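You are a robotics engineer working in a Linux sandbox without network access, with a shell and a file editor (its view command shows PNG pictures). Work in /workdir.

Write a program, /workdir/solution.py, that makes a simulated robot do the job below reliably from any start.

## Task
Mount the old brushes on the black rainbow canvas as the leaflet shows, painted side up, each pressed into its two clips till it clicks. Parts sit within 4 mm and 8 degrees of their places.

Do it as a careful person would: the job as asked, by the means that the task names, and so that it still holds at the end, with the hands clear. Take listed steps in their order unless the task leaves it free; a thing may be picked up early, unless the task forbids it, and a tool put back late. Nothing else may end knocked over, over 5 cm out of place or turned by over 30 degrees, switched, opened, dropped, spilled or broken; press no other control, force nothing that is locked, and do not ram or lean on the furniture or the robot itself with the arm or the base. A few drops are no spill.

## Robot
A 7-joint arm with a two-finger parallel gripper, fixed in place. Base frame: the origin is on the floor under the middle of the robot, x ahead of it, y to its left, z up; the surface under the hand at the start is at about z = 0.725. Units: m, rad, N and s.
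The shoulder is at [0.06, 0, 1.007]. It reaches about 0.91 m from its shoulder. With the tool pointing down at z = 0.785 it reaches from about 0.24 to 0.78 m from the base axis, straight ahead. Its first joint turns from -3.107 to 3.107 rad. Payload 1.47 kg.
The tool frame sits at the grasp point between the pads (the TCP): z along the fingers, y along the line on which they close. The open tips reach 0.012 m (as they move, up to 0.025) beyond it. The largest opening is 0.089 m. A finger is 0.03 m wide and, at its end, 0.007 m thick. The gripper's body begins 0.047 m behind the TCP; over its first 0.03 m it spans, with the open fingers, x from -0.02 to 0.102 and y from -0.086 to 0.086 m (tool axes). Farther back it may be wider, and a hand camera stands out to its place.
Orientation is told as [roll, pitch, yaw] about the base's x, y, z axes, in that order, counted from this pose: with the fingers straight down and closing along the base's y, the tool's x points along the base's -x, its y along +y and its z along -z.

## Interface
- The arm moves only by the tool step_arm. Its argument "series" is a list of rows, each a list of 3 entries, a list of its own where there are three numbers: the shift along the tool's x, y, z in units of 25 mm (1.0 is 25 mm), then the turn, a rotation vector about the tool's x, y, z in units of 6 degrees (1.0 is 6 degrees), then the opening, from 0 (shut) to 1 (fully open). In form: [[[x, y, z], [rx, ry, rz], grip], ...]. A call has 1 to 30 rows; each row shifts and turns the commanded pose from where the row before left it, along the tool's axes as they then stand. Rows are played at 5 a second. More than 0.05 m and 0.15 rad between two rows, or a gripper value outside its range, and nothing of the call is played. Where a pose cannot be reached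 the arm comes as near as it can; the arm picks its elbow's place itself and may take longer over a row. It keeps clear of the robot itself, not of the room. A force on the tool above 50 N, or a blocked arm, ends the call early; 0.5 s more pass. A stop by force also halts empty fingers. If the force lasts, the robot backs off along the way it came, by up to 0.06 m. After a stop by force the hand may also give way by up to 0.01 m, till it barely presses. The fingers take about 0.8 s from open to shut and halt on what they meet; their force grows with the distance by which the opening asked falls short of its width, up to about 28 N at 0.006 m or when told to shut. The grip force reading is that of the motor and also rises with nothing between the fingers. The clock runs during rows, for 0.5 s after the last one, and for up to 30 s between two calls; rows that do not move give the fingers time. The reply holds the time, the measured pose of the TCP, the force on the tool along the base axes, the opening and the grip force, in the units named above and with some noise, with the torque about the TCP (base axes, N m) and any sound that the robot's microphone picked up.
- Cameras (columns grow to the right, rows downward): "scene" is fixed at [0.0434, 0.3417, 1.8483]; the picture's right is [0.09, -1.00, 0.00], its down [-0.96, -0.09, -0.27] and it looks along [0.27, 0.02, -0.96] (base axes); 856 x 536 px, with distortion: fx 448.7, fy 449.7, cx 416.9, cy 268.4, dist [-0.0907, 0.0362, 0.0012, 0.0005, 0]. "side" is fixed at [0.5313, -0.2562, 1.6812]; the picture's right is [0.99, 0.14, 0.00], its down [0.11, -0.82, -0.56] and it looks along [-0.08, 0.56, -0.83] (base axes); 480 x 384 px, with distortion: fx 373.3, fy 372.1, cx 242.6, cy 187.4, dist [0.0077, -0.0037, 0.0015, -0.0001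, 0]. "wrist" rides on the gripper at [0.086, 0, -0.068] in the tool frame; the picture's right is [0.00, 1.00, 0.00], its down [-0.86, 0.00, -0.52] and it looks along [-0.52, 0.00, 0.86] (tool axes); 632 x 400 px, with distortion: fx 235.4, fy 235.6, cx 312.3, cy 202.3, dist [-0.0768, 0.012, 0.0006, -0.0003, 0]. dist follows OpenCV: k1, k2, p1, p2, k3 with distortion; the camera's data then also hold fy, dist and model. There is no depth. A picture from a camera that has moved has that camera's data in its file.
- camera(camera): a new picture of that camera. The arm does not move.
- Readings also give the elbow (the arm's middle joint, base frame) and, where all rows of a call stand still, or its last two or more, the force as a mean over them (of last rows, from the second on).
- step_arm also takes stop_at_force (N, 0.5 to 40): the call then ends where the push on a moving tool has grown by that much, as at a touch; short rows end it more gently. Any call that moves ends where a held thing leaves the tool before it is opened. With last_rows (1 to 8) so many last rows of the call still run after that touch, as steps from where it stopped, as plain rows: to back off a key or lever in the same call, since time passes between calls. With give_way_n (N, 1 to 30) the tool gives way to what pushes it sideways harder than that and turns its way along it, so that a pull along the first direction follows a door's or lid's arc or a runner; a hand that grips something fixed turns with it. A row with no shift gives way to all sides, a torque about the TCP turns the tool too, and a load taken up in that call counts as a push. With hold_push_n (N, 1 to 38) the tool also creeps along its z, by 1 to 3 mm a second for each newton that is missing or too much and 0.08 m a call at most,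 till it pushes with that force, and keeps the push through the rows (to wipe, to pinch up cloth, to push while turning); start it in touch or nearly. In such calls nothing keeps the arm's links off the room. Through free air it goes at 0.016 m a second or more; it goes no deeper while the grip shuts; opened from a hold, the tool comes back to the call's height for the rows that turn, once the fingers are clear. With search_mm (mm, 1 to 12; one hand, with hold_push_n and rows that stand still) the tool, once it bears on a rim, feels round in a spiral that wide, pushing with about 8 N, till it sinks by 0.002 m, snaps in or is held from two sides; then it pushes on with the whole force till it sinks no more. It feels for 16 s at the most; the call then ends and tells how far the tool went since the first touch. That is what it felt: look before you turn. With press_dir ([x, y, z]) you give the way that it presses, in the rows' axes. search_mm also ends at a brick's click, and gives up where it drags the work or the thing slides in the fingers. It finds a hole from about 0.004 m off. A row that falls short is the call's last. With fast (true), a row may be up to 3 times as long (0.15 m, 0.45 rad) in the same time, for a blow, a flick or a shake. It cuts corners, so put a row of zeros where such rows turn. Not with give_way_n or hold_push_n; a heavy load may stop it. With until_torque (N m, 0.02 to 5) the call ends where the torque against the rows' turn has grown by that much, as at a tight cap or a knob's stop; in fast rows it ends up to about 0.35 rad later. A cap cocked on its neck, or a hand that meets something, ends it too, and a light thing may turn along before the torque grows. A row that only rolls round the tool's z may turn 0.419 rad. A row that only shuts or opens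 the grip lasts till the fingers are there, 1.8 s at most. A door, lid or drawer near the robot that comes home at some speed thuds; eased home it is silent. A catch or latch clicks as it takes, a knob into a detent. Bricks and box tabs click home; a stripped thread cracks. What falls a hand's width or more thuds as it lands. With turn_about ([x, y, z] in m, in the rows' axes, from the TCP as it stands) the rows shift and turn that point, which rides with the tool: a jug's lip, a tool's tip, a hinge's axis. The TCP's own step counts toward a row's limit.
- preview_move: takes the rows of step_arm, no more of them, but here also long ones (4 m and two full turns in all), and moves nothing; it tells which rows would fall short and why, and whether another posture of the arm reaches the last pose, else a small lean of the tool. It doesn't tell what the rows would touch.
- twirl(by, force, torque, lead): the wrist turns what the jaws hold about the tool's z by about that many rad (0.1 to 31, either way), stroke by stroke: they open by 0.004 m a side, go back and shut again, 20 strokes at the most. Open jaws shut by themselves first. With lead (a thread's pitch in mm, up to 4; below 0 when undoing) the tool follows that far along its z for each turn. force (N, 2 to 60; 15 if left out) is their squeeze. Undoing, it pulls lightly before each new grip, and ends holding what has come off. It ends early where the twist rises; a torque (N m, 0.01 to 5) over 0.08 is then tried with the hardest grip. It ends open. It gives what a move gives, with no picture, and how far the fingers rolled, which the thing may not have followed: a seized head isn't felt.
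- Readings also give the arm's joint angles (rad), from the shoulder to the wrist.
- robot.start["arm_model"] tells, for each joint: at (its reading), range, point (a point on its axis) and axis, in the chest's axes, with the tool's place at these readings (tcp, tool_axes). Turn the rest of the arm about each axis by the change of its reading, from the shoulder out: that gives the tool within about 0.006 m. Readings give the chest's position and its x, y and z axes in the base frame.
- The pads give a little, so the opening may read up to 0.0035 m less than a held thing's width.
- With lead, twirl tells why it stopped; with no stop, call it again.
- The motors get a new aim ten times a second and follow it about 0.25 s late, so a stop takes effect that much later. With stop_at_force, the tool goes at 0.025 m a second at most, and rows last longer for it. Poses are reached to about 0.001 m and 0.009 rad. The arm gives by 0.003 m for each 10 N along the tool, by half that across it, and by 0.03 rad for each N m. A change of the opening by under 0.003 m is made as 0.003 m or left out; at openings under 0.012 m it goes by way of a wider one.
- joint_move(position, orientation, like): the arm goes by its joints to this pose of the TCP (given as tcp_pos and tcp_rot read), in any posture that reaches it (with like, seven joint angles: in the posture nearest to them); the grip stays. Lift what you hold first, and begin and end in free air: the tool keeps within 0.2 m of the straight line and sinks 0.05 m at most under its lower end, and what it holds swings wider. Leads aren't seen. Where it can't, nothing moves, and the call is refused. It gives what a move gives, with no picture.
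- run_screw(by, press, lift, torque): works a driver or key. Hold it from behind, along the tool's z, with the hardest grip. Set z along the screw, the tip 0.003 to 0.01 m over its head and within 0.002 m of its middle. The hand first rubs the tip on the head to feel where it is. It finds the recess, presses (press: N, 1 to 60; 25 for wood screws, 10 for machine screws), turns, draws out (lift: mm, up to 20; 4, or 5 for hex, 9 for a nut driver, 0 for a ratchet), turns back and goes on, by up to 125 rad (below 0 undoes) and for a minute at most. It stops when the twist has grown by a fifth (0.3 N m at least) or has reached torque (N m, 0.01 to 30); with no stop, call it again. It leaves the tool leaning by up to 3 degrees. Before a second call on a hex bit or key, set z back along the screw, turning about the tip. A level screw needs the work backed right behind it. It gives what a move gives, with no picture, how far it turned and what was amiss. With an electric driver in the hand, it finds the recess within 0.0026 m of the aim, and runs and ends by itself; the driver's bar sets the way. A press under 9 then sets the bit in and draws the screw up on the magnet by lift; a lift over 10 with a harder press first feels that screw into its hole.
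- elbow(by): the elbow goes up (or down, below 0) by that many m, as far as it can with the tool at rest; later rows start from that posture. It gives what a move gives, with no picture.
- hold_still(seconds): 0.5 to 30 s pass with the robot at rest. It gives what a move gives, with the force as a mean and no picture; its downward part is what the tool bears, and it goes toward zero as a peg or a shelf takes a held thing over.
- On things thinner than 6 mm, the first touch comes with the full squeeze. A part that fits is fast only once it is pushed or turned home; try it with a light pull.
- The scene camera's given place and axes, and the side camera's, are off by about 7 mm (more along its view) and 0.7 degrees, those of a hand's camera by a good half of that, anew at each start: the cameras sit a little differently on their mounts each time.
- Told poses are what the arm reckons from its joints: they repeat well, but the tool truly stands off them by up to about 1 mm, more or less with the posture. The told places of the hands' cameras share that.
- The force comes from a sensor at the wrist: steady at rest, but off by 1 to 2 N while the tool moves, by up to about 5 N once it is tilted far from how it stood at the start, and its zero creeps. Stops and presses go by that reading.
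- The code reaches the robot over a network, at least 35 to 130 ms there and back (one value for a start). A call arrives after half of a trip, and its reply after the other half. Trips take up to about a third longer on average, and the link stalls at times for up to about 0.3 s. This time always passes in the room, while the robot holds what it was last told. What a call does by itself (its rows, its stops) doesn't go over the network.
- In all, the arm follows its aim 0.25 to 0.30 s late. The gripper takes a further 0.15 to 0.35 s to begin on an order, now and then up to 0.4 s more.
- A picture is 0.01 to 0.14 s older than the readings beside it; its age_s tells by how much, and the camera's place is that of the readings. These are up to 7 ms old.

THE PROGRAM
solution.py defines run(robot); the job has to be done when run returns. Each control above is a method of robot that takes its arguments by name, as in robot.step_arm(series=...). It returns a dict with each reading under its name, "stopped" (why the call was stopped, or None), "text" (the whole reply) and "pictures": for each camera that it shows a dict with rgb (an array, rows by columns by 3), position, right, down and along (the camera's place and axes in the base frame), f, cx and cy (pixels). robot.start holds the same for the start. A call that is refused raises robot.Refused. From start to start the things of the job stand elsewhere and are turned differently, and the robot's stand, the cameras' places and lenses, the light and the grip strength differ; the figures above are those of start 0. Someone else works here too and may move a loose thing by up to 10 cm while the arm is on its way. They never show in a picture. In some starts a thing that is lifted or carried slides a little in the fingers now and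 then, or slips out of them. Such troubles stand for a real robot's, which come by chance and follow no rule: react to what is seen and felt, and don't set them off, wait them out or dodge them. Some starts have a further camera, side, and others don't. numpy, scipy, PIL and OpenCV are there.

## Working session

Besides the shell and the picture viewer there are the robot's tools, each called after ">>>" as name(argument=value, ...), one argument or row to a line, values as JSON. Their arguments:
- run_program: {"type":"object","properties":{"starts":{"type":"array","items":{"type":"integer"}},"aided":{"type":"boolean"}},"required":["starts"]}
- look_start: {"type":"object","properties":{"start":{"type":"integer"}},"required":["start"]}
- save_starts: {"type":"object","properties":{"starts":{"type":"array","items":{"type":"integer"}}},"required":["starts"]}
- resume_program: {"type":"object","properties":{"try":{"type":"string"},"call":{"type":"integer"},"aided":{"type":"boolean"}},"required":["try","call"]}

Start 0 reads:
t: 0.0
tcp_pos: [0.2283, 0.4642, 1.042]
tcp_rot: [0.0, -0.001, 0.0]
ft_force: [0.0, 0.0, 0.0]
moment: [0.0, 0.0, 0.0]
gripper_width: 0.0888
grip_force: 0.1
joint angles: [1.175, 0.047, 0.051, 1.77, -0.003, 1.323, -1.916]
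elbow: [0.0831, 0.062, 1.2972]
chest position: [0.0001, 0.0001, 1.007]
chest axes: [[1.0, 0.0002, 0.0], [-0.0002, 1.0, 0.0], [0.0, 0.0, 1.0]]
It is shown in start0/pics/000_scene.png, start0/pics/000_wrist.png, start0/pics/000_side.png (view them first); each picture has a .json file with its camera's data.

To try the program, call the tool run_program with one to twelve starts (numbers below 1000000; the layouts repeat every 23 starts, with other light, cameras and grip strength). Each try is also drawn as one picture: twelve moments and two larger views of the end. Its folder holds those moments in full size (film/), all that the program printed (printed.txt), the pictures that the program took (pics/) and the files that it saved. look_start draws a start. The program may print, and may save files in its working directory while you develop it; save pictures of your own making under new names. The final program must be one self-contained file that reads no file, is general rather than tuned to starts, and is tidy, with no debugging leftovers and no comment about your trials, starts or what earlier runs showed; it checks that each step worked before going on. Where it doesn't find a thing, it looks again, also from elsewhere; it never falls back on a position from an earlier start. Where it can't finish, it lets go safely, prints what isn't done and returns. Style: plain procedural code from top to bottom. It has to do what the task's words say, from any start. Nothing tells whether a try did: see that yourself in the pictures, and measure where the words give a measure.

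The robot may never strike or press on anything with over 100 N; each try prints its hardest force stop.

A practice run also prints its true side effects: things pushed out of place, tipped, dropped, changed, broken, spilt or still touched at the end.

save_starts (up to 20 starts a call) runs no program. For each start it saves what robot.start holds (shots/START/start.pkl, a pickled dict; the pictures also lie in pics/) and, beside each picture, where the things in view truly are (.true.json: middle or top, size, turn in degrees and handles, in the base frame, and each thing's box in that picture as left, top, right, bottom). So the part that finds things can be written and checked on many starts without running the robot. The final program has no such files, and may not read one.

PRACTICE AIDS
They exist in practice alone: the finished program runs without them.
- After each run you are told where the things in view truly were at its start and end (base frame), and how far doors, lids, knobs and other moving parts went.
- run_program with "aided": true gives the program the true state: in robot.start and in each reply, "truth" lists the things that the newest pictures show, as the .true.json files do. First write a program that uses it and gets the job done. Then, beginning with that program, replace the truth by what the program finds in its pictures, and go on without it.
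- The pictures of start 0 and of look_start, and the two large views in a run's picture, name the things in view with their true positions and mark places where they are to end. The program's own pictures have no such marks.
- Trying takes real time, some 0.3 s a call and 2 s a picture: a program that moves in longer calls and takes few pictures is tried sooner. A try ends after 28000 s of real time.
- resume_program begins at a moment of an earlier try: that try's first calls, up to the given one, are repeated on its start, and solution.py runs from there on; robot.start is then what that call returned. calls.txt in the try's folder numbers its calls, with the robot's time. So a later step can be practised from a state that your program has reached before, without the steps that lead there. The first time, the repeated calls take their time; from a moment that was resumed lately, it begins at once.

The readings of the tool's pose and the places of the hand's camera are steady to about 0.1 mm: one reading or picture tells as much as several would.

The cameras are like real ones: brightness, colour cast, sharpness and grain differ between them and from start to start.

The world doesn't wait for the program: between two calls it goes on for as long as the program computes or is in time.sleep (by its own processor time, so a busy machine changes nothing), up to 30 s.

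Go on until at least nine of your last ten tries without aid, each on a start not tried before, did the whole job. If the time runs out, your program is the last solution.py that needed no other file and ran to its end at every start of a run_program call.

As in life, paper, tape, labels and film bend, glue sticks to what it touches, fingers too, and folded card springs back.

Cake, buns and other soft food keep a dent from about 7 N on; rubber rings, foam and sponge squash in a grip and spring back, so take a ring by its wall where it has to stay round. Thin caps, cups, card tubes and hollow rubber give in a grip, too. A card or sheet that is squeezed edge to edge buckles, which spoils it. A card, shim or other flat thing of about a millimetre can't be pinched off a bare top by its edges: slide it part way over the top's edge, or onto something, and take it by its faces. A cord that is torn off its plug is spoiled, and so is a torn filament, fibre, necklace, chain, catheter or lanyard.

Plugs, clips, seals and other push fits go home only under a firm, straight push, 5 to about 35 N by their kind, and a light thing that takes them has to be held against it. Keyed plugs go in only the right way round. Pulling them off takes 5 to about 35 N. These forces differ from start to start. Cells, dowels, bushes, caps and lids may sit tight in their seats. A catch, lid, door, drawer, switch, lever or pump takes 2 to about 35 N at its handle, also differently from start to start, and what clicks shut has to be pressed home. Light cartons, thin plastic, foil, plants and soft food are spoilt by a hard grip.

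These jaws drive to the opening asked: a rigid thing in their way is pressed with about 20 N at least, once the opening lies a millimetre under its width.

```bash
cd /workdir; ls -laR . | head -50; cat start0/pics/*.json; nproc; python3 -V; python3 -c "import cv2, scipy, numpy; print(cv2.__version__, scipy.__version__, numpy.__version__)"
```

```text
.:
total 16
drwxr-xr-x  4 agent agent 4096 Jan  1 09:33 .
drwxr-xr-x 22 root  root  4096 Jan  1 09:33 ..
drwxr-xr-x  2 agent agent 4096 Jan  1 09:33 pics
drwxr-xr-x  3 agent agent 4096 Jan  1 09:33 start0

./pics:
total 8
drwxr-xr-x 2 agent agent 4096 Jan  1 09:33 .
drwxr-xr-x 4 agent agent 4096 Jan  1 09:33 ..

./start0:
total 12
drwxr-xr-x 3 agent agent 4096 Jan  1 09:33 .
drwxr-xr-x 4 agent agent 4096 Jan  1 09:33 ..
drwxr-xr-x 2 agent agent 4096 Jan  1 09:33 pics

./start0/pics:
total 1292
drwxr-xr-x 2 agent agent   4096 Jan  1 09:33 .
drwxr-xr-x 3 agent agent   4096 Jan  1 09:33 ..
-rw-r--r-- 1 agent agent    276 Jan  1  1970 000_scene.json
-rw-r--r-- 1 agent agent 600939 Jan  1  1970 000_scene.png
-rw-r--r-- 1 agent agent    276 Jan  1  1970 000_side.json
-rw-r--r-- 1 agent agent 296701 Jan  1  1970 000_side.png
-rw-r--r-- 1 agent agent    273 Jan  1  1970 000_wrist.json
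-rw-r--r-- 1 agent agent 397897 Jan  1  1970 000_wrist.png
{"position": [0.0434, 0.3417, 1.8483], "right": [0.0886, -0.9961, 0.0], "down": [-0.9597, -0.0854, -0.2679], "along": [0.2668, 0.0237, -0.9635], "f": 448.7, "cx": 416.9, "cy": 268.4, "fy": 449.7, "dist": [-0.0907, 0.0362, 0.0012, 0.0005, 0], "model": "radial", "age_s": 0.107}{"position": [0.5313, -0.2562, 1.6812], "right": [0.9908, 0.1351, 0.0], "down": [0.1118, -0.8196, -0.562], "along": [-0.0759, 0.5568, -0.8272], "f": 373.3, "cx": 242.6, "cy": 187.4, "fy": 372.1, "dist": [0.0077, -0.0037, 0.0015, -0.0001, 0], "model": "radial", "age_s": 0.094}{"position": [0.1412, 0.4648, 1.109], "right": [0.0002, 1.0, -0.0007], "down": [0.8555, 0.0002, 0.5178], "along": [0.5178, -0.0008, -0.8555], "f": 235.4, "cx": 312.3, "cy": 202.3, "fy": 235.6, "dist": [-0.0768, 0.012, 0.0006, -0.0003, 0], "model": "radial", "age_s": 0.109}2
Python 3.13.15
4.12.0 1.16.1 2.3.5
```

View /workdir/start0/pics/000_scene.png

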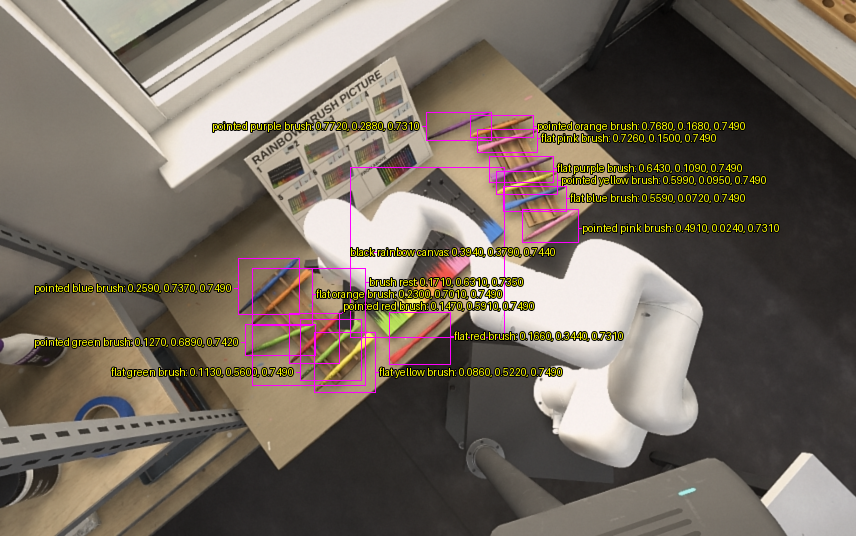

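View /workdir/start0/pics/000_wrist.png

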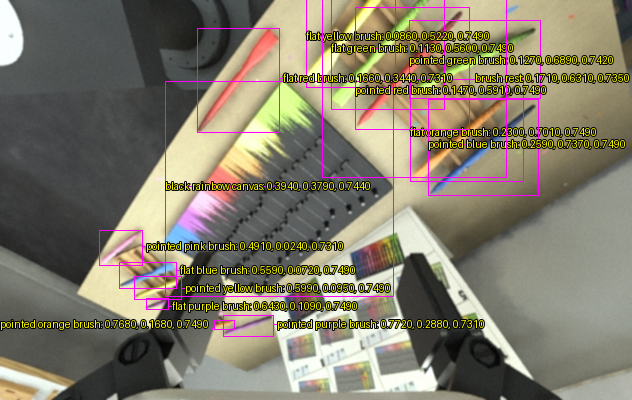

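View /workdir/start0/pics/000_side.png

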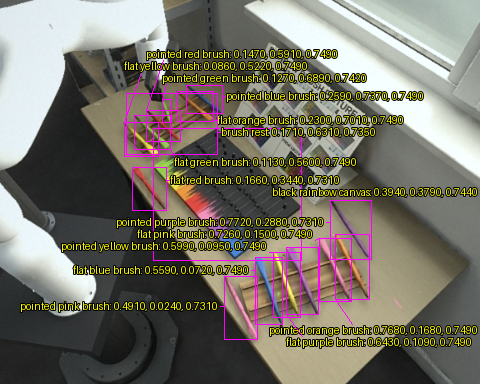

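>>> save_starts(
  starts=[0,1,2,3,4,5,6,7,8,9,10,11],
)

```text
shots/0: start.pkl, pics/000_scene.true.json, pics/000_wrist.true.json, pics/000_side.true.json
shots/1: start.pkl, pics/000_scene.true.json, pics/000_wrist.true.json, pics/000_side.true.json
shots/2: start.pkl, pics/000_scene.true.json, pics/000_wrist.true.json, pics/000_side.true.json
shots/3: start.pkl, pics/000_scene.true.json, pics/000_wrist.true.json, pics/000_side.true.json
shots/4: start.pkl, pics/000_scene.true.json, pics/000_wrist.true.json, pics/000_side.true.json
shots/5: start.pkl, pics/000_scene.true.json, pics/000_wrist.true.json, pics/000_side.true.json
shots/6: start.pkl, pics/000_scene.true.json, pics/000_wrist.true.json, pics/000_side.true.json
shots/7: start.pkl, pics/000_scene.true.json, pics/000_wrist.true.json, pics/000_side.true.json
shots/8: start.pkl, pics/000_scene.true.json, pics/000_wrist.true.json, pics/000_side.true.json
shots/9: start.pkl, pics/000_scene.true.json, pics/000_wrist.true.json, pics/000_side.true.json
shots/10: start.pkl, pics/000_scene.true.json, pics/000_wrist.true.json, pics/000_side.true.json
shots/11: start.pkl, pics/000_scene.true.json, pics/000_wrist.true.json, pics/000_side.true.json
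```

```bash
cd /workdir; ls -la shots/0 shots/0/pics; cat shots/0/pics/000_scene.true.json; echo; python3 -c "
import pickle
s=pickle.load(open('shots/0/start.pkl','rb'))
for k,v in s.items():
    if k=='pictures':
        for c,p in v.items(): print(c,{a:(b if a!='rgb' else b.shape) for a,b in p.items()})
    else: print(k,':',v)
"
```

```text
shots/0:
total 2644
drwxr-xr-x  3 agent agent    4096 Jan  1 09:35 .
drwxr-xr-x 14 agent agent    4096 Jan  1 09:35 ..
drwxr-xr-x  2 agent agent    4096 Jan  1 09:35 pics
-rw-r--r--  1 agent agent 2691180 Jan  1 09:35 start.pkl

shots/0/pics:
total 1268
drwxr-xr-x 2 agent agent   4096 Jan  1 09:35 .
drwxr-xr-x 3 agent agent   4096 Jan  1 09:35 ..
-rw-r--r-- 1 agent agent    276 Jan  1  1970 000_scene.json
-rw-r--r-- 1 agent agent 596394 Jan  1  1970 000_scene.png
-rw-r--r-- 1 agent agent   2878 Jan  1  1970 000_scene.true.json
-rw-r--r-- 1 agent agent    276 Jan  1  1970 000_side.json
-rw-r--r-- 1 agent agent 281530 Jan  1  1970 000_side.png
-rw-r--r-- 1 agent agent   2874 Jan  1  1970 000_side.true.json
-rw-r--r-- 1 agent agent    273 Jan  1  1970 000_wrist.json
-rw-r--r-- 1 agent agent 384868 Jan  1  1970 000_wrist.png
-rw-r--r-- 1 agent agent   2839 Jan  1  1970 000_wrist.true.json
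{"time_s": 0.0, "things": [{"name": "black rainbow canvas", "centre": [0.394, 0.379, 0.744], "size": [0.406, 0.254, 0.038], "yaw": -42.0, "tilt": 0, "foot_top_z": [0.725, 0.763], "box": [350, 167, 504, 337]}, {"name": "flat green brush", "centre": [0.113, 0.56, 0.749], "size": [0.02, 0.195, 0.012], "yaw": 51.0, "tilt": 0, "foot_top_z": [0.743, 0.755], "box": [300, 319, 361, 380]}, {"name": "pointed green brush", "centre": [0.127, 0.689, 0.742], "size": [0.012, 0.194, 0.012], "yaw": 27.0, "tilt": 9, "foot_top_z": [0.722, 0.762], "box": [245, 324, 315, 355]}, {"name": "flat yellow brush", "centre": [0.086, 0.522, 0.749], "size": [0.022, 0.188, 0.012], "yaw": 51.0, "tilt": 0, "foot_top_z": [0.743, 0.755], "box": [314, 332, 375, 392]}, {"name": "pointed yellow brush", "centre": [0.599, 0.095, 0.749], "size": [0.012, 0.18, 0.012], "yaw": -155.0, "tilt": 0, "foot_top_z": [0.743, 0.755], "box": [496, 171, 557, 194]}, {"name": "pointed orange brush", "centre": [0.768, 0.168, 0.749], "size": [0.012, 0.19, 0.012], "yaw": -155.0, "tilt": 0, "foot_top_z": [0.743, 0.755], "box": [470, 115, 533, 137]}, {"name": "flat orange brush", "centre": [0.23, 0.701, 0.749], "size": [0.019, 0.194, 0.012], "yaw": 51.0, "tilt": 0, "foot_top_z": [0.743, 0.755], "box": [252, 268, 312, 325]}, {"name": "flat red brush", "centre": [0.166, 0.344, 0.731], "size": [0.02, 0.188, 0.012], "yaw": -135.0, "tilt": 0, "foot_top_z": [0.725, 0.737], "box": [389, 312, 450, 364]}, {"name": "pointed red brush", "centre": [0.147, 0.591, 0.749], "size": [0.012, 0.191, 0.012], "yaw": 51.0, "tilt": 0, "foot_top_z": [0.743, 0.755], "box": [289, 313, 339, 363]}, {"name": "flat pink brush", "centre": [0.726, 0.15, 0.749], "size": [0.018, 0.179, 0.012], "yaw": -155.0, "tilt": 0, "foot_top_z": [0.743, 0.755], "box": [477, 129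, 537, 152]}, {"name": "pointed pink brush", "centre": [0.491, 0.024, 0.731], "size": [0.012, 0.179, 0.012], "yaw": 35.0, "tilt": 45, "foot_top_z": [0.723, 0.74], "box": [522, 209, 578, 242]}, {"name": "pointed purple brush", "centre": [0.772, 0.288, 0.731], "size": [0.012, 0.207, 0.012], "yaw": 31.0, "tilt": 0, "foot_top_z": [0.725, 0.737], "box": [426, 112, 491, 140]}, {"name": "flat purple brush", "centre": [0.643, 0.109, 0.749], "size": [0.023, 0.184, 0.012], "yaw": -155.0, "tilt": 0, "foot_top_z": [0.743, 0.755], "box": [489, 156, 553, 182]}, {"name": "pointed blue brush", "centre": [0.259, 0.737, 0.749], "size": [0.012, 0.203, 0.012], "yaw": 51.0, "tilt": 0, "foot_top_z": [0.743, 0.755], "box": [238, 258, 299, 314]}, {"name": "flat blue brush", "centre": [0.559, 0.072, 0.749], "size": [0.019, 0.18, 0.012], "yaw": -155.0, "tilt": 0, "foot_top_z": [0.743, 0.755], "box": [503, 186, 566, 211]}, {"name": "brush rest", "centre": [0.171, 0.631, 0.735], "size": [0.1, 0.32, 0.02], "yaw": -39.0, "tilt": 0, "foot_top_z": [0.725, 0.744], "box": [252, 268, 365, 385]}]}
stopped : None
text : t: 0.0
tcp_pos: [0.2283, 0.4642, 1.042]
tcp_rot: [0.0, -0.001, 0.0]
ft_force: [0.0, 0.0, 0.0]
moment: [0.0, 0.0, 0.0]
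gripper_width: 0.0888
grip_force: 0.1
joint angles: [1.175, 0.047, 0.051, 1.77, -0.003, 1.323, -1.916]
elbow: [0.0831, 0.062, 1.2972]
chest position: [0.0001, 0.0001, 1.007]
chest axes: [[1.0, 0.0002, 0.0], [-0.0002, 1.0, 0.0], [0.0, 0.0, 1.0]]
t : 0.0
tcp_pos : [0.2283, 0.4642, 1.042]
tcp_rot : [0.0, -0.001, 0.0]
ft_force : [0.0, 0.0, 0.0]
moment : [0.0, 0.0, 0.0]
gripper_width : 0.0888
grip_force : 0.1
joint angles : [1.175, 0.047, 0.051, 1.77, -0.003, 1.323, -1.916]
elbow : [0.0831, 0.062, 1.2972]
chest position : [0.0001, 0.0001, 1.007]
chest axes : [[1.0, 0.0002, 0.0], [-0.0002, 1.0, 0.0], [0.0, 0.0, 1.0]]
scene {'position': array([0.0434, 0.3417, 1.8483]), 'right': array([ 0.0886, -0.9961,  0.    ]), 'down': array([-0.9597, -0.0854, -0.2679]), 'along': array([ 0.2668,  0.0237, -0.9635]), 'f': 448.7, 'cx': 416.9, 'cy': 268.4, 'fy': 449.7, 'dist': array([-0.0907,  0.0362,  0.0012,  0.0005,  0.    ]), 'model': 'radial', 'age_s': 0.107, 'rgb': (536, 856, 3)}
wrist {'position': array([0.1412, 0.4648, 1.109 ]), 'right': array([ 2.e-04,  1.e+00, -7.e-04]), 'down': array([8.555e-01, 2.000e-04, 5.178e-01]), 'along': array([ 5.178e-01, -8.000e-04, -8.555e-01]), 'f': 235.4, 'cx': 312.3, 'cy': 202.3, 'fy': 235.6, 'dist': array([-0.0768,  0.012 ,  0.0006, -0.0003,  0.    ]), 'model': 'radial', 'age_s': 0.109, 'rgb': (400, 632, 3)}
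side {'position': array([ 0.5313, -0.2562,  1.6812]), 'right': array([0.9908, 0.1351, 0.    ]), 'down': array([ 0.1118, -0.8196, -0.562 ]), 'along': array([-0.0759,  0.5568, -0.8272]), 'f': 373.3, 'cx': 242.6, 'cy': 187.4, 'fy': 372.1, 'dist': array([ 0.0077, -0.0037,  0.0015, -0.0001,  0.    ]), 'model': 'radial', 'age_s': 0.094, 'rgb': (384, 480, 3)}
arm_model : {'at': [1.17478, 0.04782, 0.04992, 1.76994, -0.00332, 1.32313, -1.91602], 'range': [[-3.05433, 3.05433], [-2.02458, 2.05949], [-3.05433, 3.05433], [-0.05236, 3.15905], [-3.05433, 3.05433], [-1.65806, 3.10669], [-3.05433, 3.05433]], 'point': [[0.06, 0.0, 0.0], [0.06, 0.0, 0.0], [0.0654, 0.0129, 0.2927], [0.0832, 0.0622, 0.2902], [0.2023, 0.3925, 0.2816], [0.2023, 0.3925, 0.2816], [0.2282, 0.464, 0.1846]], 'axis': [[0.0, 0.0, 1.0], [-0.9226, 0.3858, 0.0], [0.0184, 0.0441, 0.9989], [-0.9406, 0.3394, 0.0024], [0.3286, 0.9123, -0.2444], [-0.9409, 0.3387, -0.0008], [0.001, 0.0005, -1.0]], 'slides': [False, False, False, False, False, False, False], 'tcp': [0.2283, 0.4641, 0.0349], 'tool_axes': [[-1.0, 0.0003, -0.001], [0.0003, 1.0, 0.0005], [0.001, 0.0005, -1.0]]}
```

View /workdir/shots/0/pics/000_scene.png

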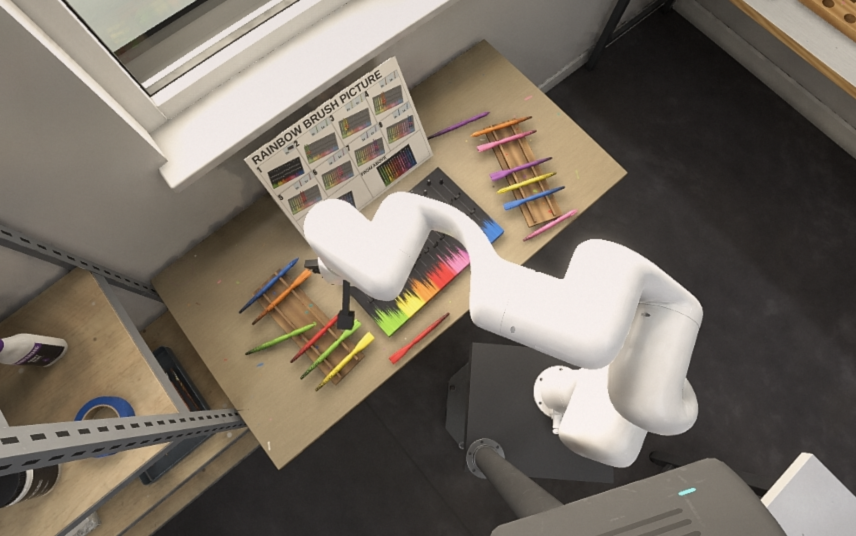

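```bash
cd /workdir; python3 -c "
import json,glob
for s in range(12):
    print('== start',s)
    seen={}
    for f in sorted(glob.glob(f'shots/{s}/pics/*.true.json')):
        for t in json.load(open(f))['things']:
            seen[t['name']+str(t['centre'])]=t
    for t in seen.values(): print('  ',t['name'],t['centre'],t['size'],t['yaw'],t['tilt'],{k:v for k,v in t.items() if k not in('name','centre','size','yaw','tilt','box','foot_top_z')})
" | head -120
python3 -c "
from PIL import Image
ims=[Image.open(f'shots/{s}/pics/000_scene.png') for s in range(1,7)]
print([i.size for i in ims])
W=Image.new('RGB',(856*2,536*3))
for k,i in enumerate(ims): W.paste(i,((k%2)*856,(k//2)*536))
W.save('/tmp/m1.png')
"
```

```text
== start 0
   black rainbow canvas [0.394, 0.379, 0.744] [0.406, 0.254, 0.038] -42.0 0 {}
   flat green brush [0.113, 0.56, 0.749] [0.02, 0.195, 0.012] 51.0 0 {}
   pointed green brush [0.127, 0.689, 0.742] [0.012, 0.194, 0.012] 27.0 9 {}
   flat yellow brush [0.086, 0.522, 0.749] [0.022, 0.188, 0.012] 51.0 0 {}
   pointed yellow brush [0.599, 0.095, 0.749] [0.012, 0.18, 0.012] -155.0 0 {}
   pointed orange brush [0.768, 0.168, 0.749] [0.012, 0.19, 0.012] -155.0 0 {}
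   flat orange brush [0.23, 0.701, 0.749] [0.019, 0.194, 0.012] 51.0 0 {}
   flat red brush [0.166, 0.344, 0.731] [0.02, 0.188, 0.012] -135.0 0 {}
   pointed red brush [0.147, 0.591, 0.749] [0.012, 0.191, 0.012] 51.0 0 {}
   flat pink brush [0.726, 0.15, 0.749] [0.018, 0.179, 0.012] -155.0 0 {}
   pointed pink brush [0.491, 0.024, 0.731] [0.012, 0.179, 0.012] 35.0 45 {}
   pointed purple brush [0.772, 0.288, 0.731] [0.012, 0.207, 0.012] 31.0 0 {}
   flat purple brush [0.643, 0.109, 0.749] [0.023, 0.184, 0.012] -155.0 0 {}
   pointed blue brush [0.259, 0.737, 0.749] [0.012, 0.203, 0.012] 51.0 0 {}
   flat blue brush [0.559, 0.072, 0.749] [0.019, 0.18, 0.012] -155.0 0 {}
   brush rest [0.171, 0.631, 0.735] [0.1, 0.32, 0.02] -39.0 0 {}
== start 1
   black rainbow canvas [0.439, -0.074, 0.744] [0.406, 0.254, 0.038] -91.0 0 {}
   flat green brush [0.255, 0.123, 0.731] [0.02, 0.195, 0.012] -4.0 0 {}
   pointed green brush [0.446, 0.278, 0.749] [0.012, 0.194, 0.012] 3.0 0 {}
   flat yellow brush [0.308, 0.272, 0.749] [0.022, 0.188, 0.012] 3.0 0 {}
   pointed yellow brush [0.401, -0.431, 0.749] [0.012, 0.18, 0.012] -173.0 0 {}
   pointed orange brush [0.657, -0.441, 0.74] [0.012, 0.19, 0.012] -130.0 7 {}
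   flat orange brush [0.538, 0.287, 0.749] [0.019, 0.194, 0.012] 3.0 0 {}
   flat red brush [0.597, 0.312, 0.749] [0.02, 0.188, 0.012] 18.0 14 {}
   pointed red brush [0.4, 0.274, 0.749] [0.012, 0.191, 0.012] 3.0 0 {}
   flat pink brush [0.538, -0.418, 0.749] [0.018, 0.179, 0.012] -173.0 0 {}
   pointed pink brush [0.309, -0.442, 0.749] [0.012, 0.179, 0.012] -173.0 0 {}
   pointed purple brush [0.276, -0.41, 0.731] [0.012, 0.207, 0.012] -175.0 0 {}
   flat purple brush [0.447, -0.432, 0.749] [0.023, 0.184, 0.012] -173.0 0 {}
   pointed blue brush [0.67, 0.262, 0.731] [0.012, 0.203, 0.012] 173.0 0 {}
   flat blue brush [0.355, -0.441, 0.749] [0.019, 0.18, 0.012] -173.0 0 {}
   brush rest [0.448, -0.438, 0.735] [0.1, 0.32, 0.02] -83.0 0 {}
== start 2
   black rainbow canvas [0.445, -0.113, 0.744] [0.406, 0.254, 0.038] -86.0 0 {}
   flat green brush [0.331, 0.23, 0.749] [0.02, 0.195, 0.012] 3.0 0 {}
   pointed green brush [0.42, 0.24, 0.749] [0.012, 0.194, 0.012] 3.0 1 {}
   flat yellow brush [0.285, 0.224, 0.749] [0.022, 0.188, 0.012] 3.0 0 {}
   pointed yellow brush [0.469, -0.481, 0.749] [0.012, 0.18, 0.012] -172.0 0 {}
   pointed orange brush [0.652, -0.462, 0.749] [0.012, 0.19, 0.012] -172.0 0 {}
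   flat orange brush [0.638, 0.273, 0.731] [0.019, 0.194, 0.012] -168.0 0 {}
   flat red brush [0.26, 0.002, 0.731] [0.02, 0.188, 0.012] 172.0 0 {}
   pointed red brush [0.502, 0.261, 0.749] [0.012, 0.191, 0.012] 2.0 1 {}
   flat pink brush [0.607, -0.466, 0.749] [0.018, 0.179, 0.012] -172.0 0 {}
   pointed pink brush [0.252, -0.362, 0.731] [0.012, 0.179, 0.012] -174.0 0 {}
   pointed purple brush [0.689, -0.48, 0.731] [0.012, 0.207, 0.012] 13.0 0 {}
   flat purple brush [0.516, -0.481, 0.749] [0.023, 0.184, 0.012] -172.0 0 {}
   pointed blue brush [0.561, 0.242, 0.749] [0.012, 0.203, 0.012] 3.0 0 {}
   flat blue brush [0.424, -0.49, 0.749] [0.019, 0.18, 0.012] -172.0 0 {}
   brush rest [0.423, 0.236, 0.735] [0.1, 0.32, 0.02] -87.0 0 {}
== start 3
   black rainbow canvas [0.318, 0.376, 0.744] [0.406, 0.254, 0.038] -45.0 0 {}
   flat green brush [-0.01, 0.572, 0.749] [0.02, 0.195, 0.012] 34.0 0 {}
   pointed green brush [0.101, 0.64, 0.749] [0.012, 0.194, 0.012] 34.0 0 {}
   flat yellow brush [0.118, 0.336, 0.731] [0.022, 0.188, 0.012] -127.0 0 {}
   pointed yellow brush [0.541, 0.089, 0.75] [0.012, 0.18, 0.012] 48.0 2 {}
   pointed orange brush [0.679, 0.199, 0.749] [0.012, 0.19, 0.012] -135.0 0 {}
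   flat orange brush [0.143, 0.673, 0.749] [0.019, 0.194, 0.012] 34.0 0 {}
   flat red brush [0.203, 0.738, 0.731] [0.02, 0.188, 0.012] -143.0 0 {}
   pointed red brush [0.031, 0.592, 0.749] [0.012, 0.191, 0.012] 34.0 0 {}
   flat pink brush [0.645, 0.168, 0.749] [0.018, 0.179, 0.012] -135.0 0 {}
   pointed pink brush [0.52, 0.034, 0.75] [0.012, 0.179, 0.012] 52.0 2 {}
   pointed purple brush [0.619, 0.128, 0.749] [0.012, 0.207, 0.012] -135.0 0 {}
   flat purple brush [0.581, 0.101, 0.749] [0.023, 0.184, 0.012] -135.0 0 {}
   pointed blue brush [0.181, 0.699, 0.749] [0.012, 0.203, 0.012] 34.0 0 {}
   flat blue brush [0.397, 0.044, 0.731] [0.019, 0.18, 0.012] 42.0 0 {}
   brush rest [0.066, 0.623, 0.735] [0.1, 0.32, 0.02] -56.0 0 {}
== start 4
   black rainbow canvas [0.431, 0.256, 0.744] [0.406, 0.254, 0.038] -47.0 0 {}
   flat green brush [0.138, 0.458, 0.749] [0.02, 0.195, 0.012] 45.0 0 {}
   pointed green brush [0.206, 0.52, 0.749] [0.012, 0.194, 0.012] 45.0 0 {}
   flat yellow brush [0.062, 0.451, 0.745] [0.022, 0.188, 0.012] 44.0 11 {}
   pointed yellow brush [0.639, -0.011, 0.749] [0.012, 0.18, 0.012] -139.0 0 {}
   pointed orange brush [0.782, 0.106, 0.749] [0.012, 0.19, 0.012] -139.0 0 {}
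   flat orange brush [0.269, 0.587, 0.749] [0.019, 0.194, 0.012] 45.0 0 {}
   flat red brush [0.238, 0.553, 0.749] [0.02, 0.188, 0.012] 45.0 0 {}
   pointed red brush [0.175, 0.486, 0.749] [0.012, 0.191, 0.012] 45.0 0 {}
   flat pink brush [0.856, 0.144, 0.731] [0.018, 0.179, 0.012] -150.0 0 {}
   pointed pink brush [0.535, -0.09, 0.731] [0.012, 0.179, 0.012] 33.0 0 {}
   pointed purple brush [0.718, 0.039, 0.749] [0.012, 0.207, 0.012] -139.0 0 {}
   flat purple brush [0.678, 0.015, 0.749] [0.023, 0.184, 0.012] -139.0 0 {}
   pointed blue brush [0.328, 0.709, 0.731] [0.012, 0.203, 0.012] -65.0 0 {}
   flat blue brush [0.64, -0.082, 0.746] [0.019, 0.18, 0.012] 44.0 13 {}
   brush picture leaflet [0.599, 0.463, 0.858] [0.42, 0.193, 0.265] -44.0 0 {}
== start 5
   black rainbow canvas [0.491, 0.041, 0.744] [0.406, 0.254, 0.038] -91.0 0 {}
   flat green brush [0.379, 0.424, 0.749] [0.02, 0.195, 0.012] -4.0 0 {}
   pointed green brush [0.47, 0.412, 0.749] [0.012, 0.194, 0.012] -4.0 0 {}
   flat yellow brush [0.333, 0.424, 0.749] [0.022, 0.188, 0.012] -4.0 0 {}
   pointed yellow brush [0.435, -0.317, 0.749] [0.012, 0.18, 0.012] -173.0 0 {}
   pointed orange brush [0.618, -0.298, 0.749] [0.012, 0.19, 0.012] -173.0 0 {}
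   flat orange brush [0.715, 0.381, 0.731] [0.019, 0.194, 0.012] 6.0 0 {}
   flat red brush [0.518, 0.429, 0.749] [0.02, 0.188, 0.012] -12.0 0 {}
   pointed red brush [0.424, 0.414, 0.749] [0.012, 0.191, 0.012] -4.0 0 {}
   flat pink brush [0.691, -0.335, 0.731] [0.018, 0.179, 0.012] -163.0 0 {}
   pointed pink brush [0.344, -0.328, 0.749] [0.012, 0.179, 0.012] -173.0 0 {}
   pointed purple brush [0.547, -0.311, 0.749] [0.012, 0.207, 0.012] 24.0 3 {}
   flat purple brush [0.481, -0.317, 0.749] [0.023, 0.184, 0.012] -173.0 0 {}
   pointed blue brush [0.608, 0.406, 0.749] [0.012, 0.203, 0.012] -4.0 0 {}
   flat blue brush [0.311, -0.395, 0.731] [0.019, 0.18, 0.012] -167.0 0 {}
   brush rest [0.47, 0.417, 0.735] [0.1, 0.32, 0.02] -94.0 0 {}
== start 6
   black rainbow canvas [0.435, -0.115, 0.744] [0.406, 0.254, 0.038] -90.0 0 {}
   flat green brush [0.341, 0.297, 0.749] [0.02, 0.195, 0.012] -14.0 0 {}
   pointed green brush [0.429, 0.271, 0.749] [0.012, 0.194, 0.012] -14.0 0 {}
   flat yellow brush [0.287, 0.394, 0.74] [0.022, 0.188, 0.012] 4.0 8 {}
   pointed yellow brush [0.273, -0.3, 0.731] [0.012, 0.18, 0.012] -2.0 0 {}
   pointed orange brush [0.629, -0.469, 0.731] [0.012, 0.19, 0.012] -169.0 0 {}
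   flat orange brush [0.52, 0.253, 0.749] [0.019, 0.194, 0.012] -14.0 0 {}
   flat red brush [0.474, 0.261, 0.749] [0.02, 0.188, 0.012] -14.0 0 {}
   pointed red brush [0.384, 0.28, 0.749] [0.012, 0.191, 0.012] -14.0 0 {}
   flat pink brush [0.528, -0.456, 0.749] [0.018, 0.179, 0.012] 179.0 0 {}
   pointed pink brush [0.286, -0.513, 0.744] [0.012, 0.179, 0.012] -16.0 11 {}
   pointed purple brush [0.482, -0.465, 0.749] [0.012, 0.207, 0.012] 179.0 0 {}
   flat purple brush [0.436, -0.457, 0.749] [0.023, 0.184, 0.012] 179.0 0 {}
   pointed blue brush [0.647, 0.288, 0.731] [0.012, 0.203, 0.012] 40.0 0 {}
   flat blue brush [0.344, -0.452, 0.749] [0.019, 0.18, 0.012] 179.0 0 {}
   brush rest [0.43, 0.276, 0.735] [0.1, 0.32, 0.02] -104.0 0 {}
== start 7
[(856, 536), (856, 536), (856, 536), (856, 536), (856, 536), (856, 536)]
```

View /tmp/m1.png

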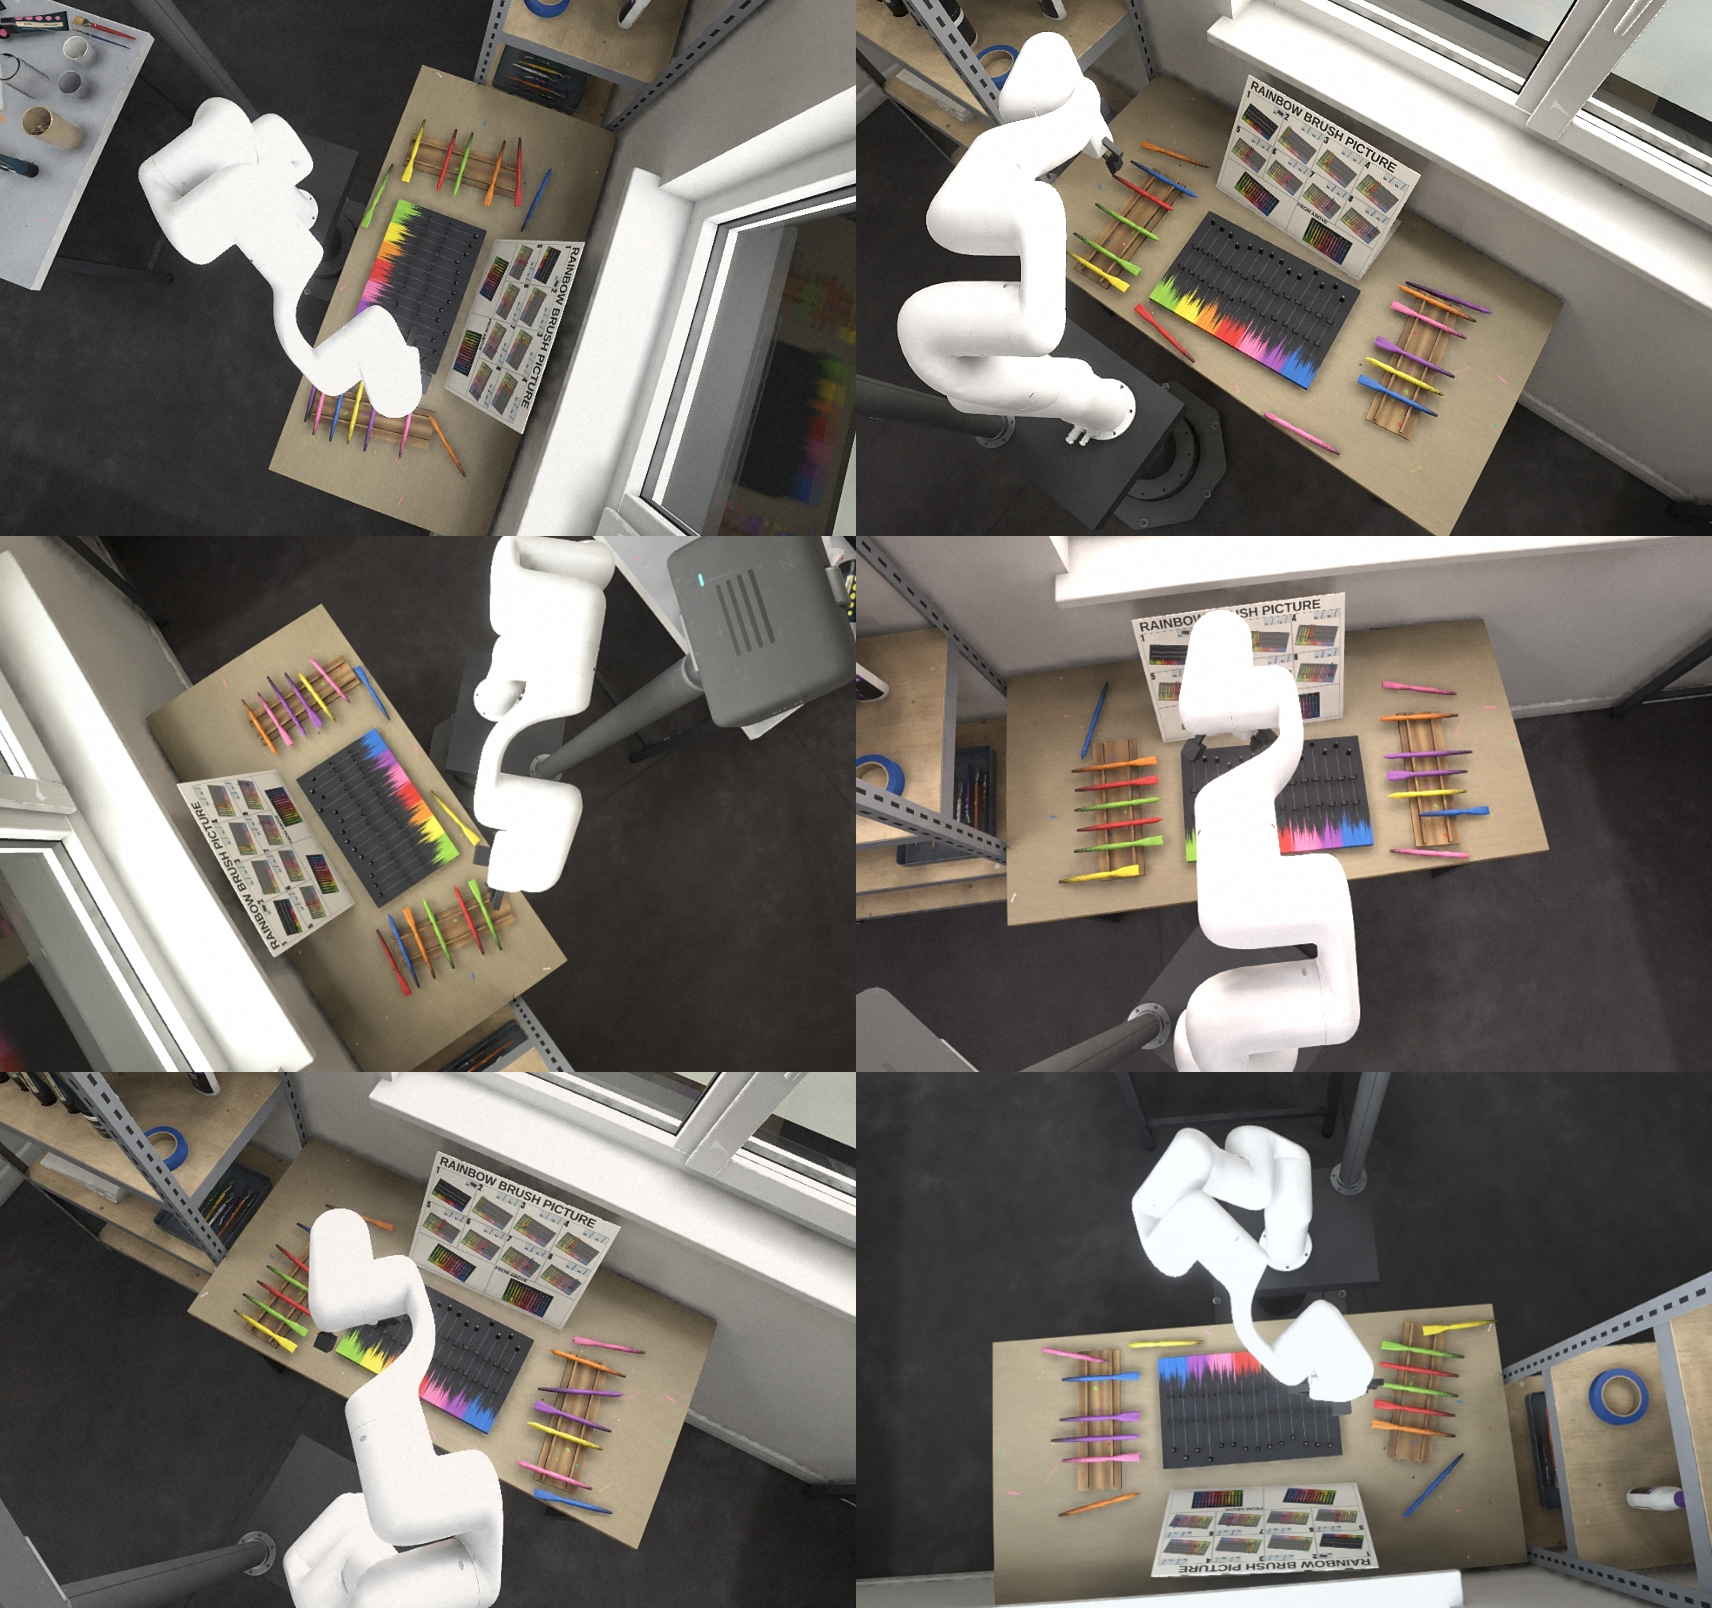

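```bash
cd /workdir; python3 -c "
from PIL import Image
import pickle
for s in range(12):
    d=pickle.load(open(f'shots/{s}/start.pkl','rb'))
    print(s,d['tcp_pos'],d['tcp_rot'],d['joint angles'],d['chest position'],{c:(p['rgb'].shape,p['f']) for c,p in d['pictures'].items()})
ims=[Image.open(f'shots/{s}/pics/000_wrist.png') for s in range(0,12)]
W=Image.new('RGB',(632*3,400*4))
for k,i in enumerate(ims): W.paste(i,((k%3)*632,(k//3)*400))
W.save('/tmp/m1.png')
"
```

```text
0 [0.2283, 0.4642, 1.042] [0.0, -0.001, 0.0] [1.175, 0.047, 0.051, 1.77, -0.003, 1.323, -1.916] [0.0001, 0.0001, 1.007] {'scene': ((536, 856, 3), 448.7), 'wrist': ((400, 632, 3), 235.4), 'side': ((384, 480, 3), 373.3)}
1 [0.4682, -0.2555, 1.0161] [0.0, 0.002, 0.0] [-0.539, 0.016, -0.019, 1.881, 0.0, 1.246, 2.583] [-0.0, 0.0, 1.007] {'scene': ((536, 856, 3), 430.5), 'wrist': ((400, 632, 3), 235.4), 'side': ((384, 480, 3), 409.8)}
2 [0.4361, 0.2489, 1.0051] [0.0, 0.0, 0.0] [0.585, -0.084, 0.002, 2.026, 0.0, 1.201, -2.555] [-0.0, 0.0, 1.0069] {'scene': ((536, 856, 3), 535.1), 'wrist': ((400, 632, 3), 235.4), 'side': ((384, 480, 3), 523.4)}
3 [0.0431, 0.4324, 1.0583] [0.002, 0.002, 0.002] [1.59, -0.159, 0.017, 1.951, 0.003, 1.347, -1.536] [0.0001, 0.0, 1.007] {'scene': ((536, 856, 3), 439.1), 'wrist': ((400, 632, 3), 235.4), 'side': ((384, 480, 3), 416.4)}
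4 [0.4173, 0.3328, 1.0387] [0.0, 0.002, -0.002] [0.721, 0.031, 0.028, 1.798, 0.0, 1.314, -2.389] [0.0001, -0.0003, 1.007] {'scene': ((536, 856, 3), 535.4), 'wrist': ((400, 632, 3), 235.4), 'side': ((384, 480, 3), 424.8)}
5 [0.3887, 0.1537, 1.0651] [-0.003, 0.0, 0.0] [1.299, -0.531, -0.658, 2.133, -0.321, 1.45, -2.393] [-0.0002, -0.0001, 1.0069] {'scene': ((536, 856, 3), 509.9), 'wrist': ((400, 632, 3), 235.4), 'side': ((384, 480, 3), 338.1)}
6 [0.4447, 0.0542, 0.9993] [0.0, 0.0, 0.0] [1.504, -0.768, -1.054, 2.201, -0.658, 1.424, -2.426] [-0.0, -0.0, 1.0071] {'scene': ((536, 856, 3), 671.8), 'wrist': ((400, 632, 3), 235.4), 'side': ((384, 480, 3), 350.4)}
7 [0.4325, 0.2546, 1.0217] [0.0, 0.0, 0.0] [0.6, -0.091, 0.0, 1.984, 0.0, 1.248, -2.541] [-0.0001, 0.0002, 1.007] {'scene': ((536, 856, 3), 610.4), 'wrist': ((400, 632, 3), 235.4), 'side': ((384, 480, 3), 396.8)}
8 [0.4314, 0.0301, 1.0237] [-0.002, 0.002, -0.002] [1.417, -0.813, -0.972, 2.185, -0.646, 1.51, -2.464] [0.0001, -0.0001, 1.0068] {'scene': ((536, 856, 3), 560.9), 'wrist': ((400, 632, 3), 235.4), 'side': ((384, 480, 3), 458.7)}
9 [0.4357, -0.3086, 1.0093] [0.0, 0.002, 0.0] [-1.173, 0.037, 0.494, 1.883, -0.019, 1.229, 2.47] [0.0, 0.0, 1.0069] {'scene': ((536, 856, 3), 622.0), 'wrist': ((400, 632, 3), 235.4), 'side': ((384, 480, 3), 349.4)}
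10 [0.4617, -0.03, 0.9933] [0.002, 0.0, 0.0] [1.426, 1.084, -2.03, 2.131, 0.922, 1.656, 2.293] [0.0002, -0.0, 1.007] {'scene': ((536, 856, 3), 569.5), 'wrist': ((400, 632, 3), 235.4), 'side': ((384, 480, 3), 333.3)}
11 [0.0497, 0.3735, 1.0228] [0.0, 0.0, 0.002] [1.58, -0.354, 0.017, 2.234, 0.005, 1.26, -1.55] [-0.0, -0.0, 1.0069] {'scene': ((536, 856, 3), 447.0), 'wrist': ((400, 632, 3), 235.4), 'side': ((384, 480, 3), 360.3)}
```

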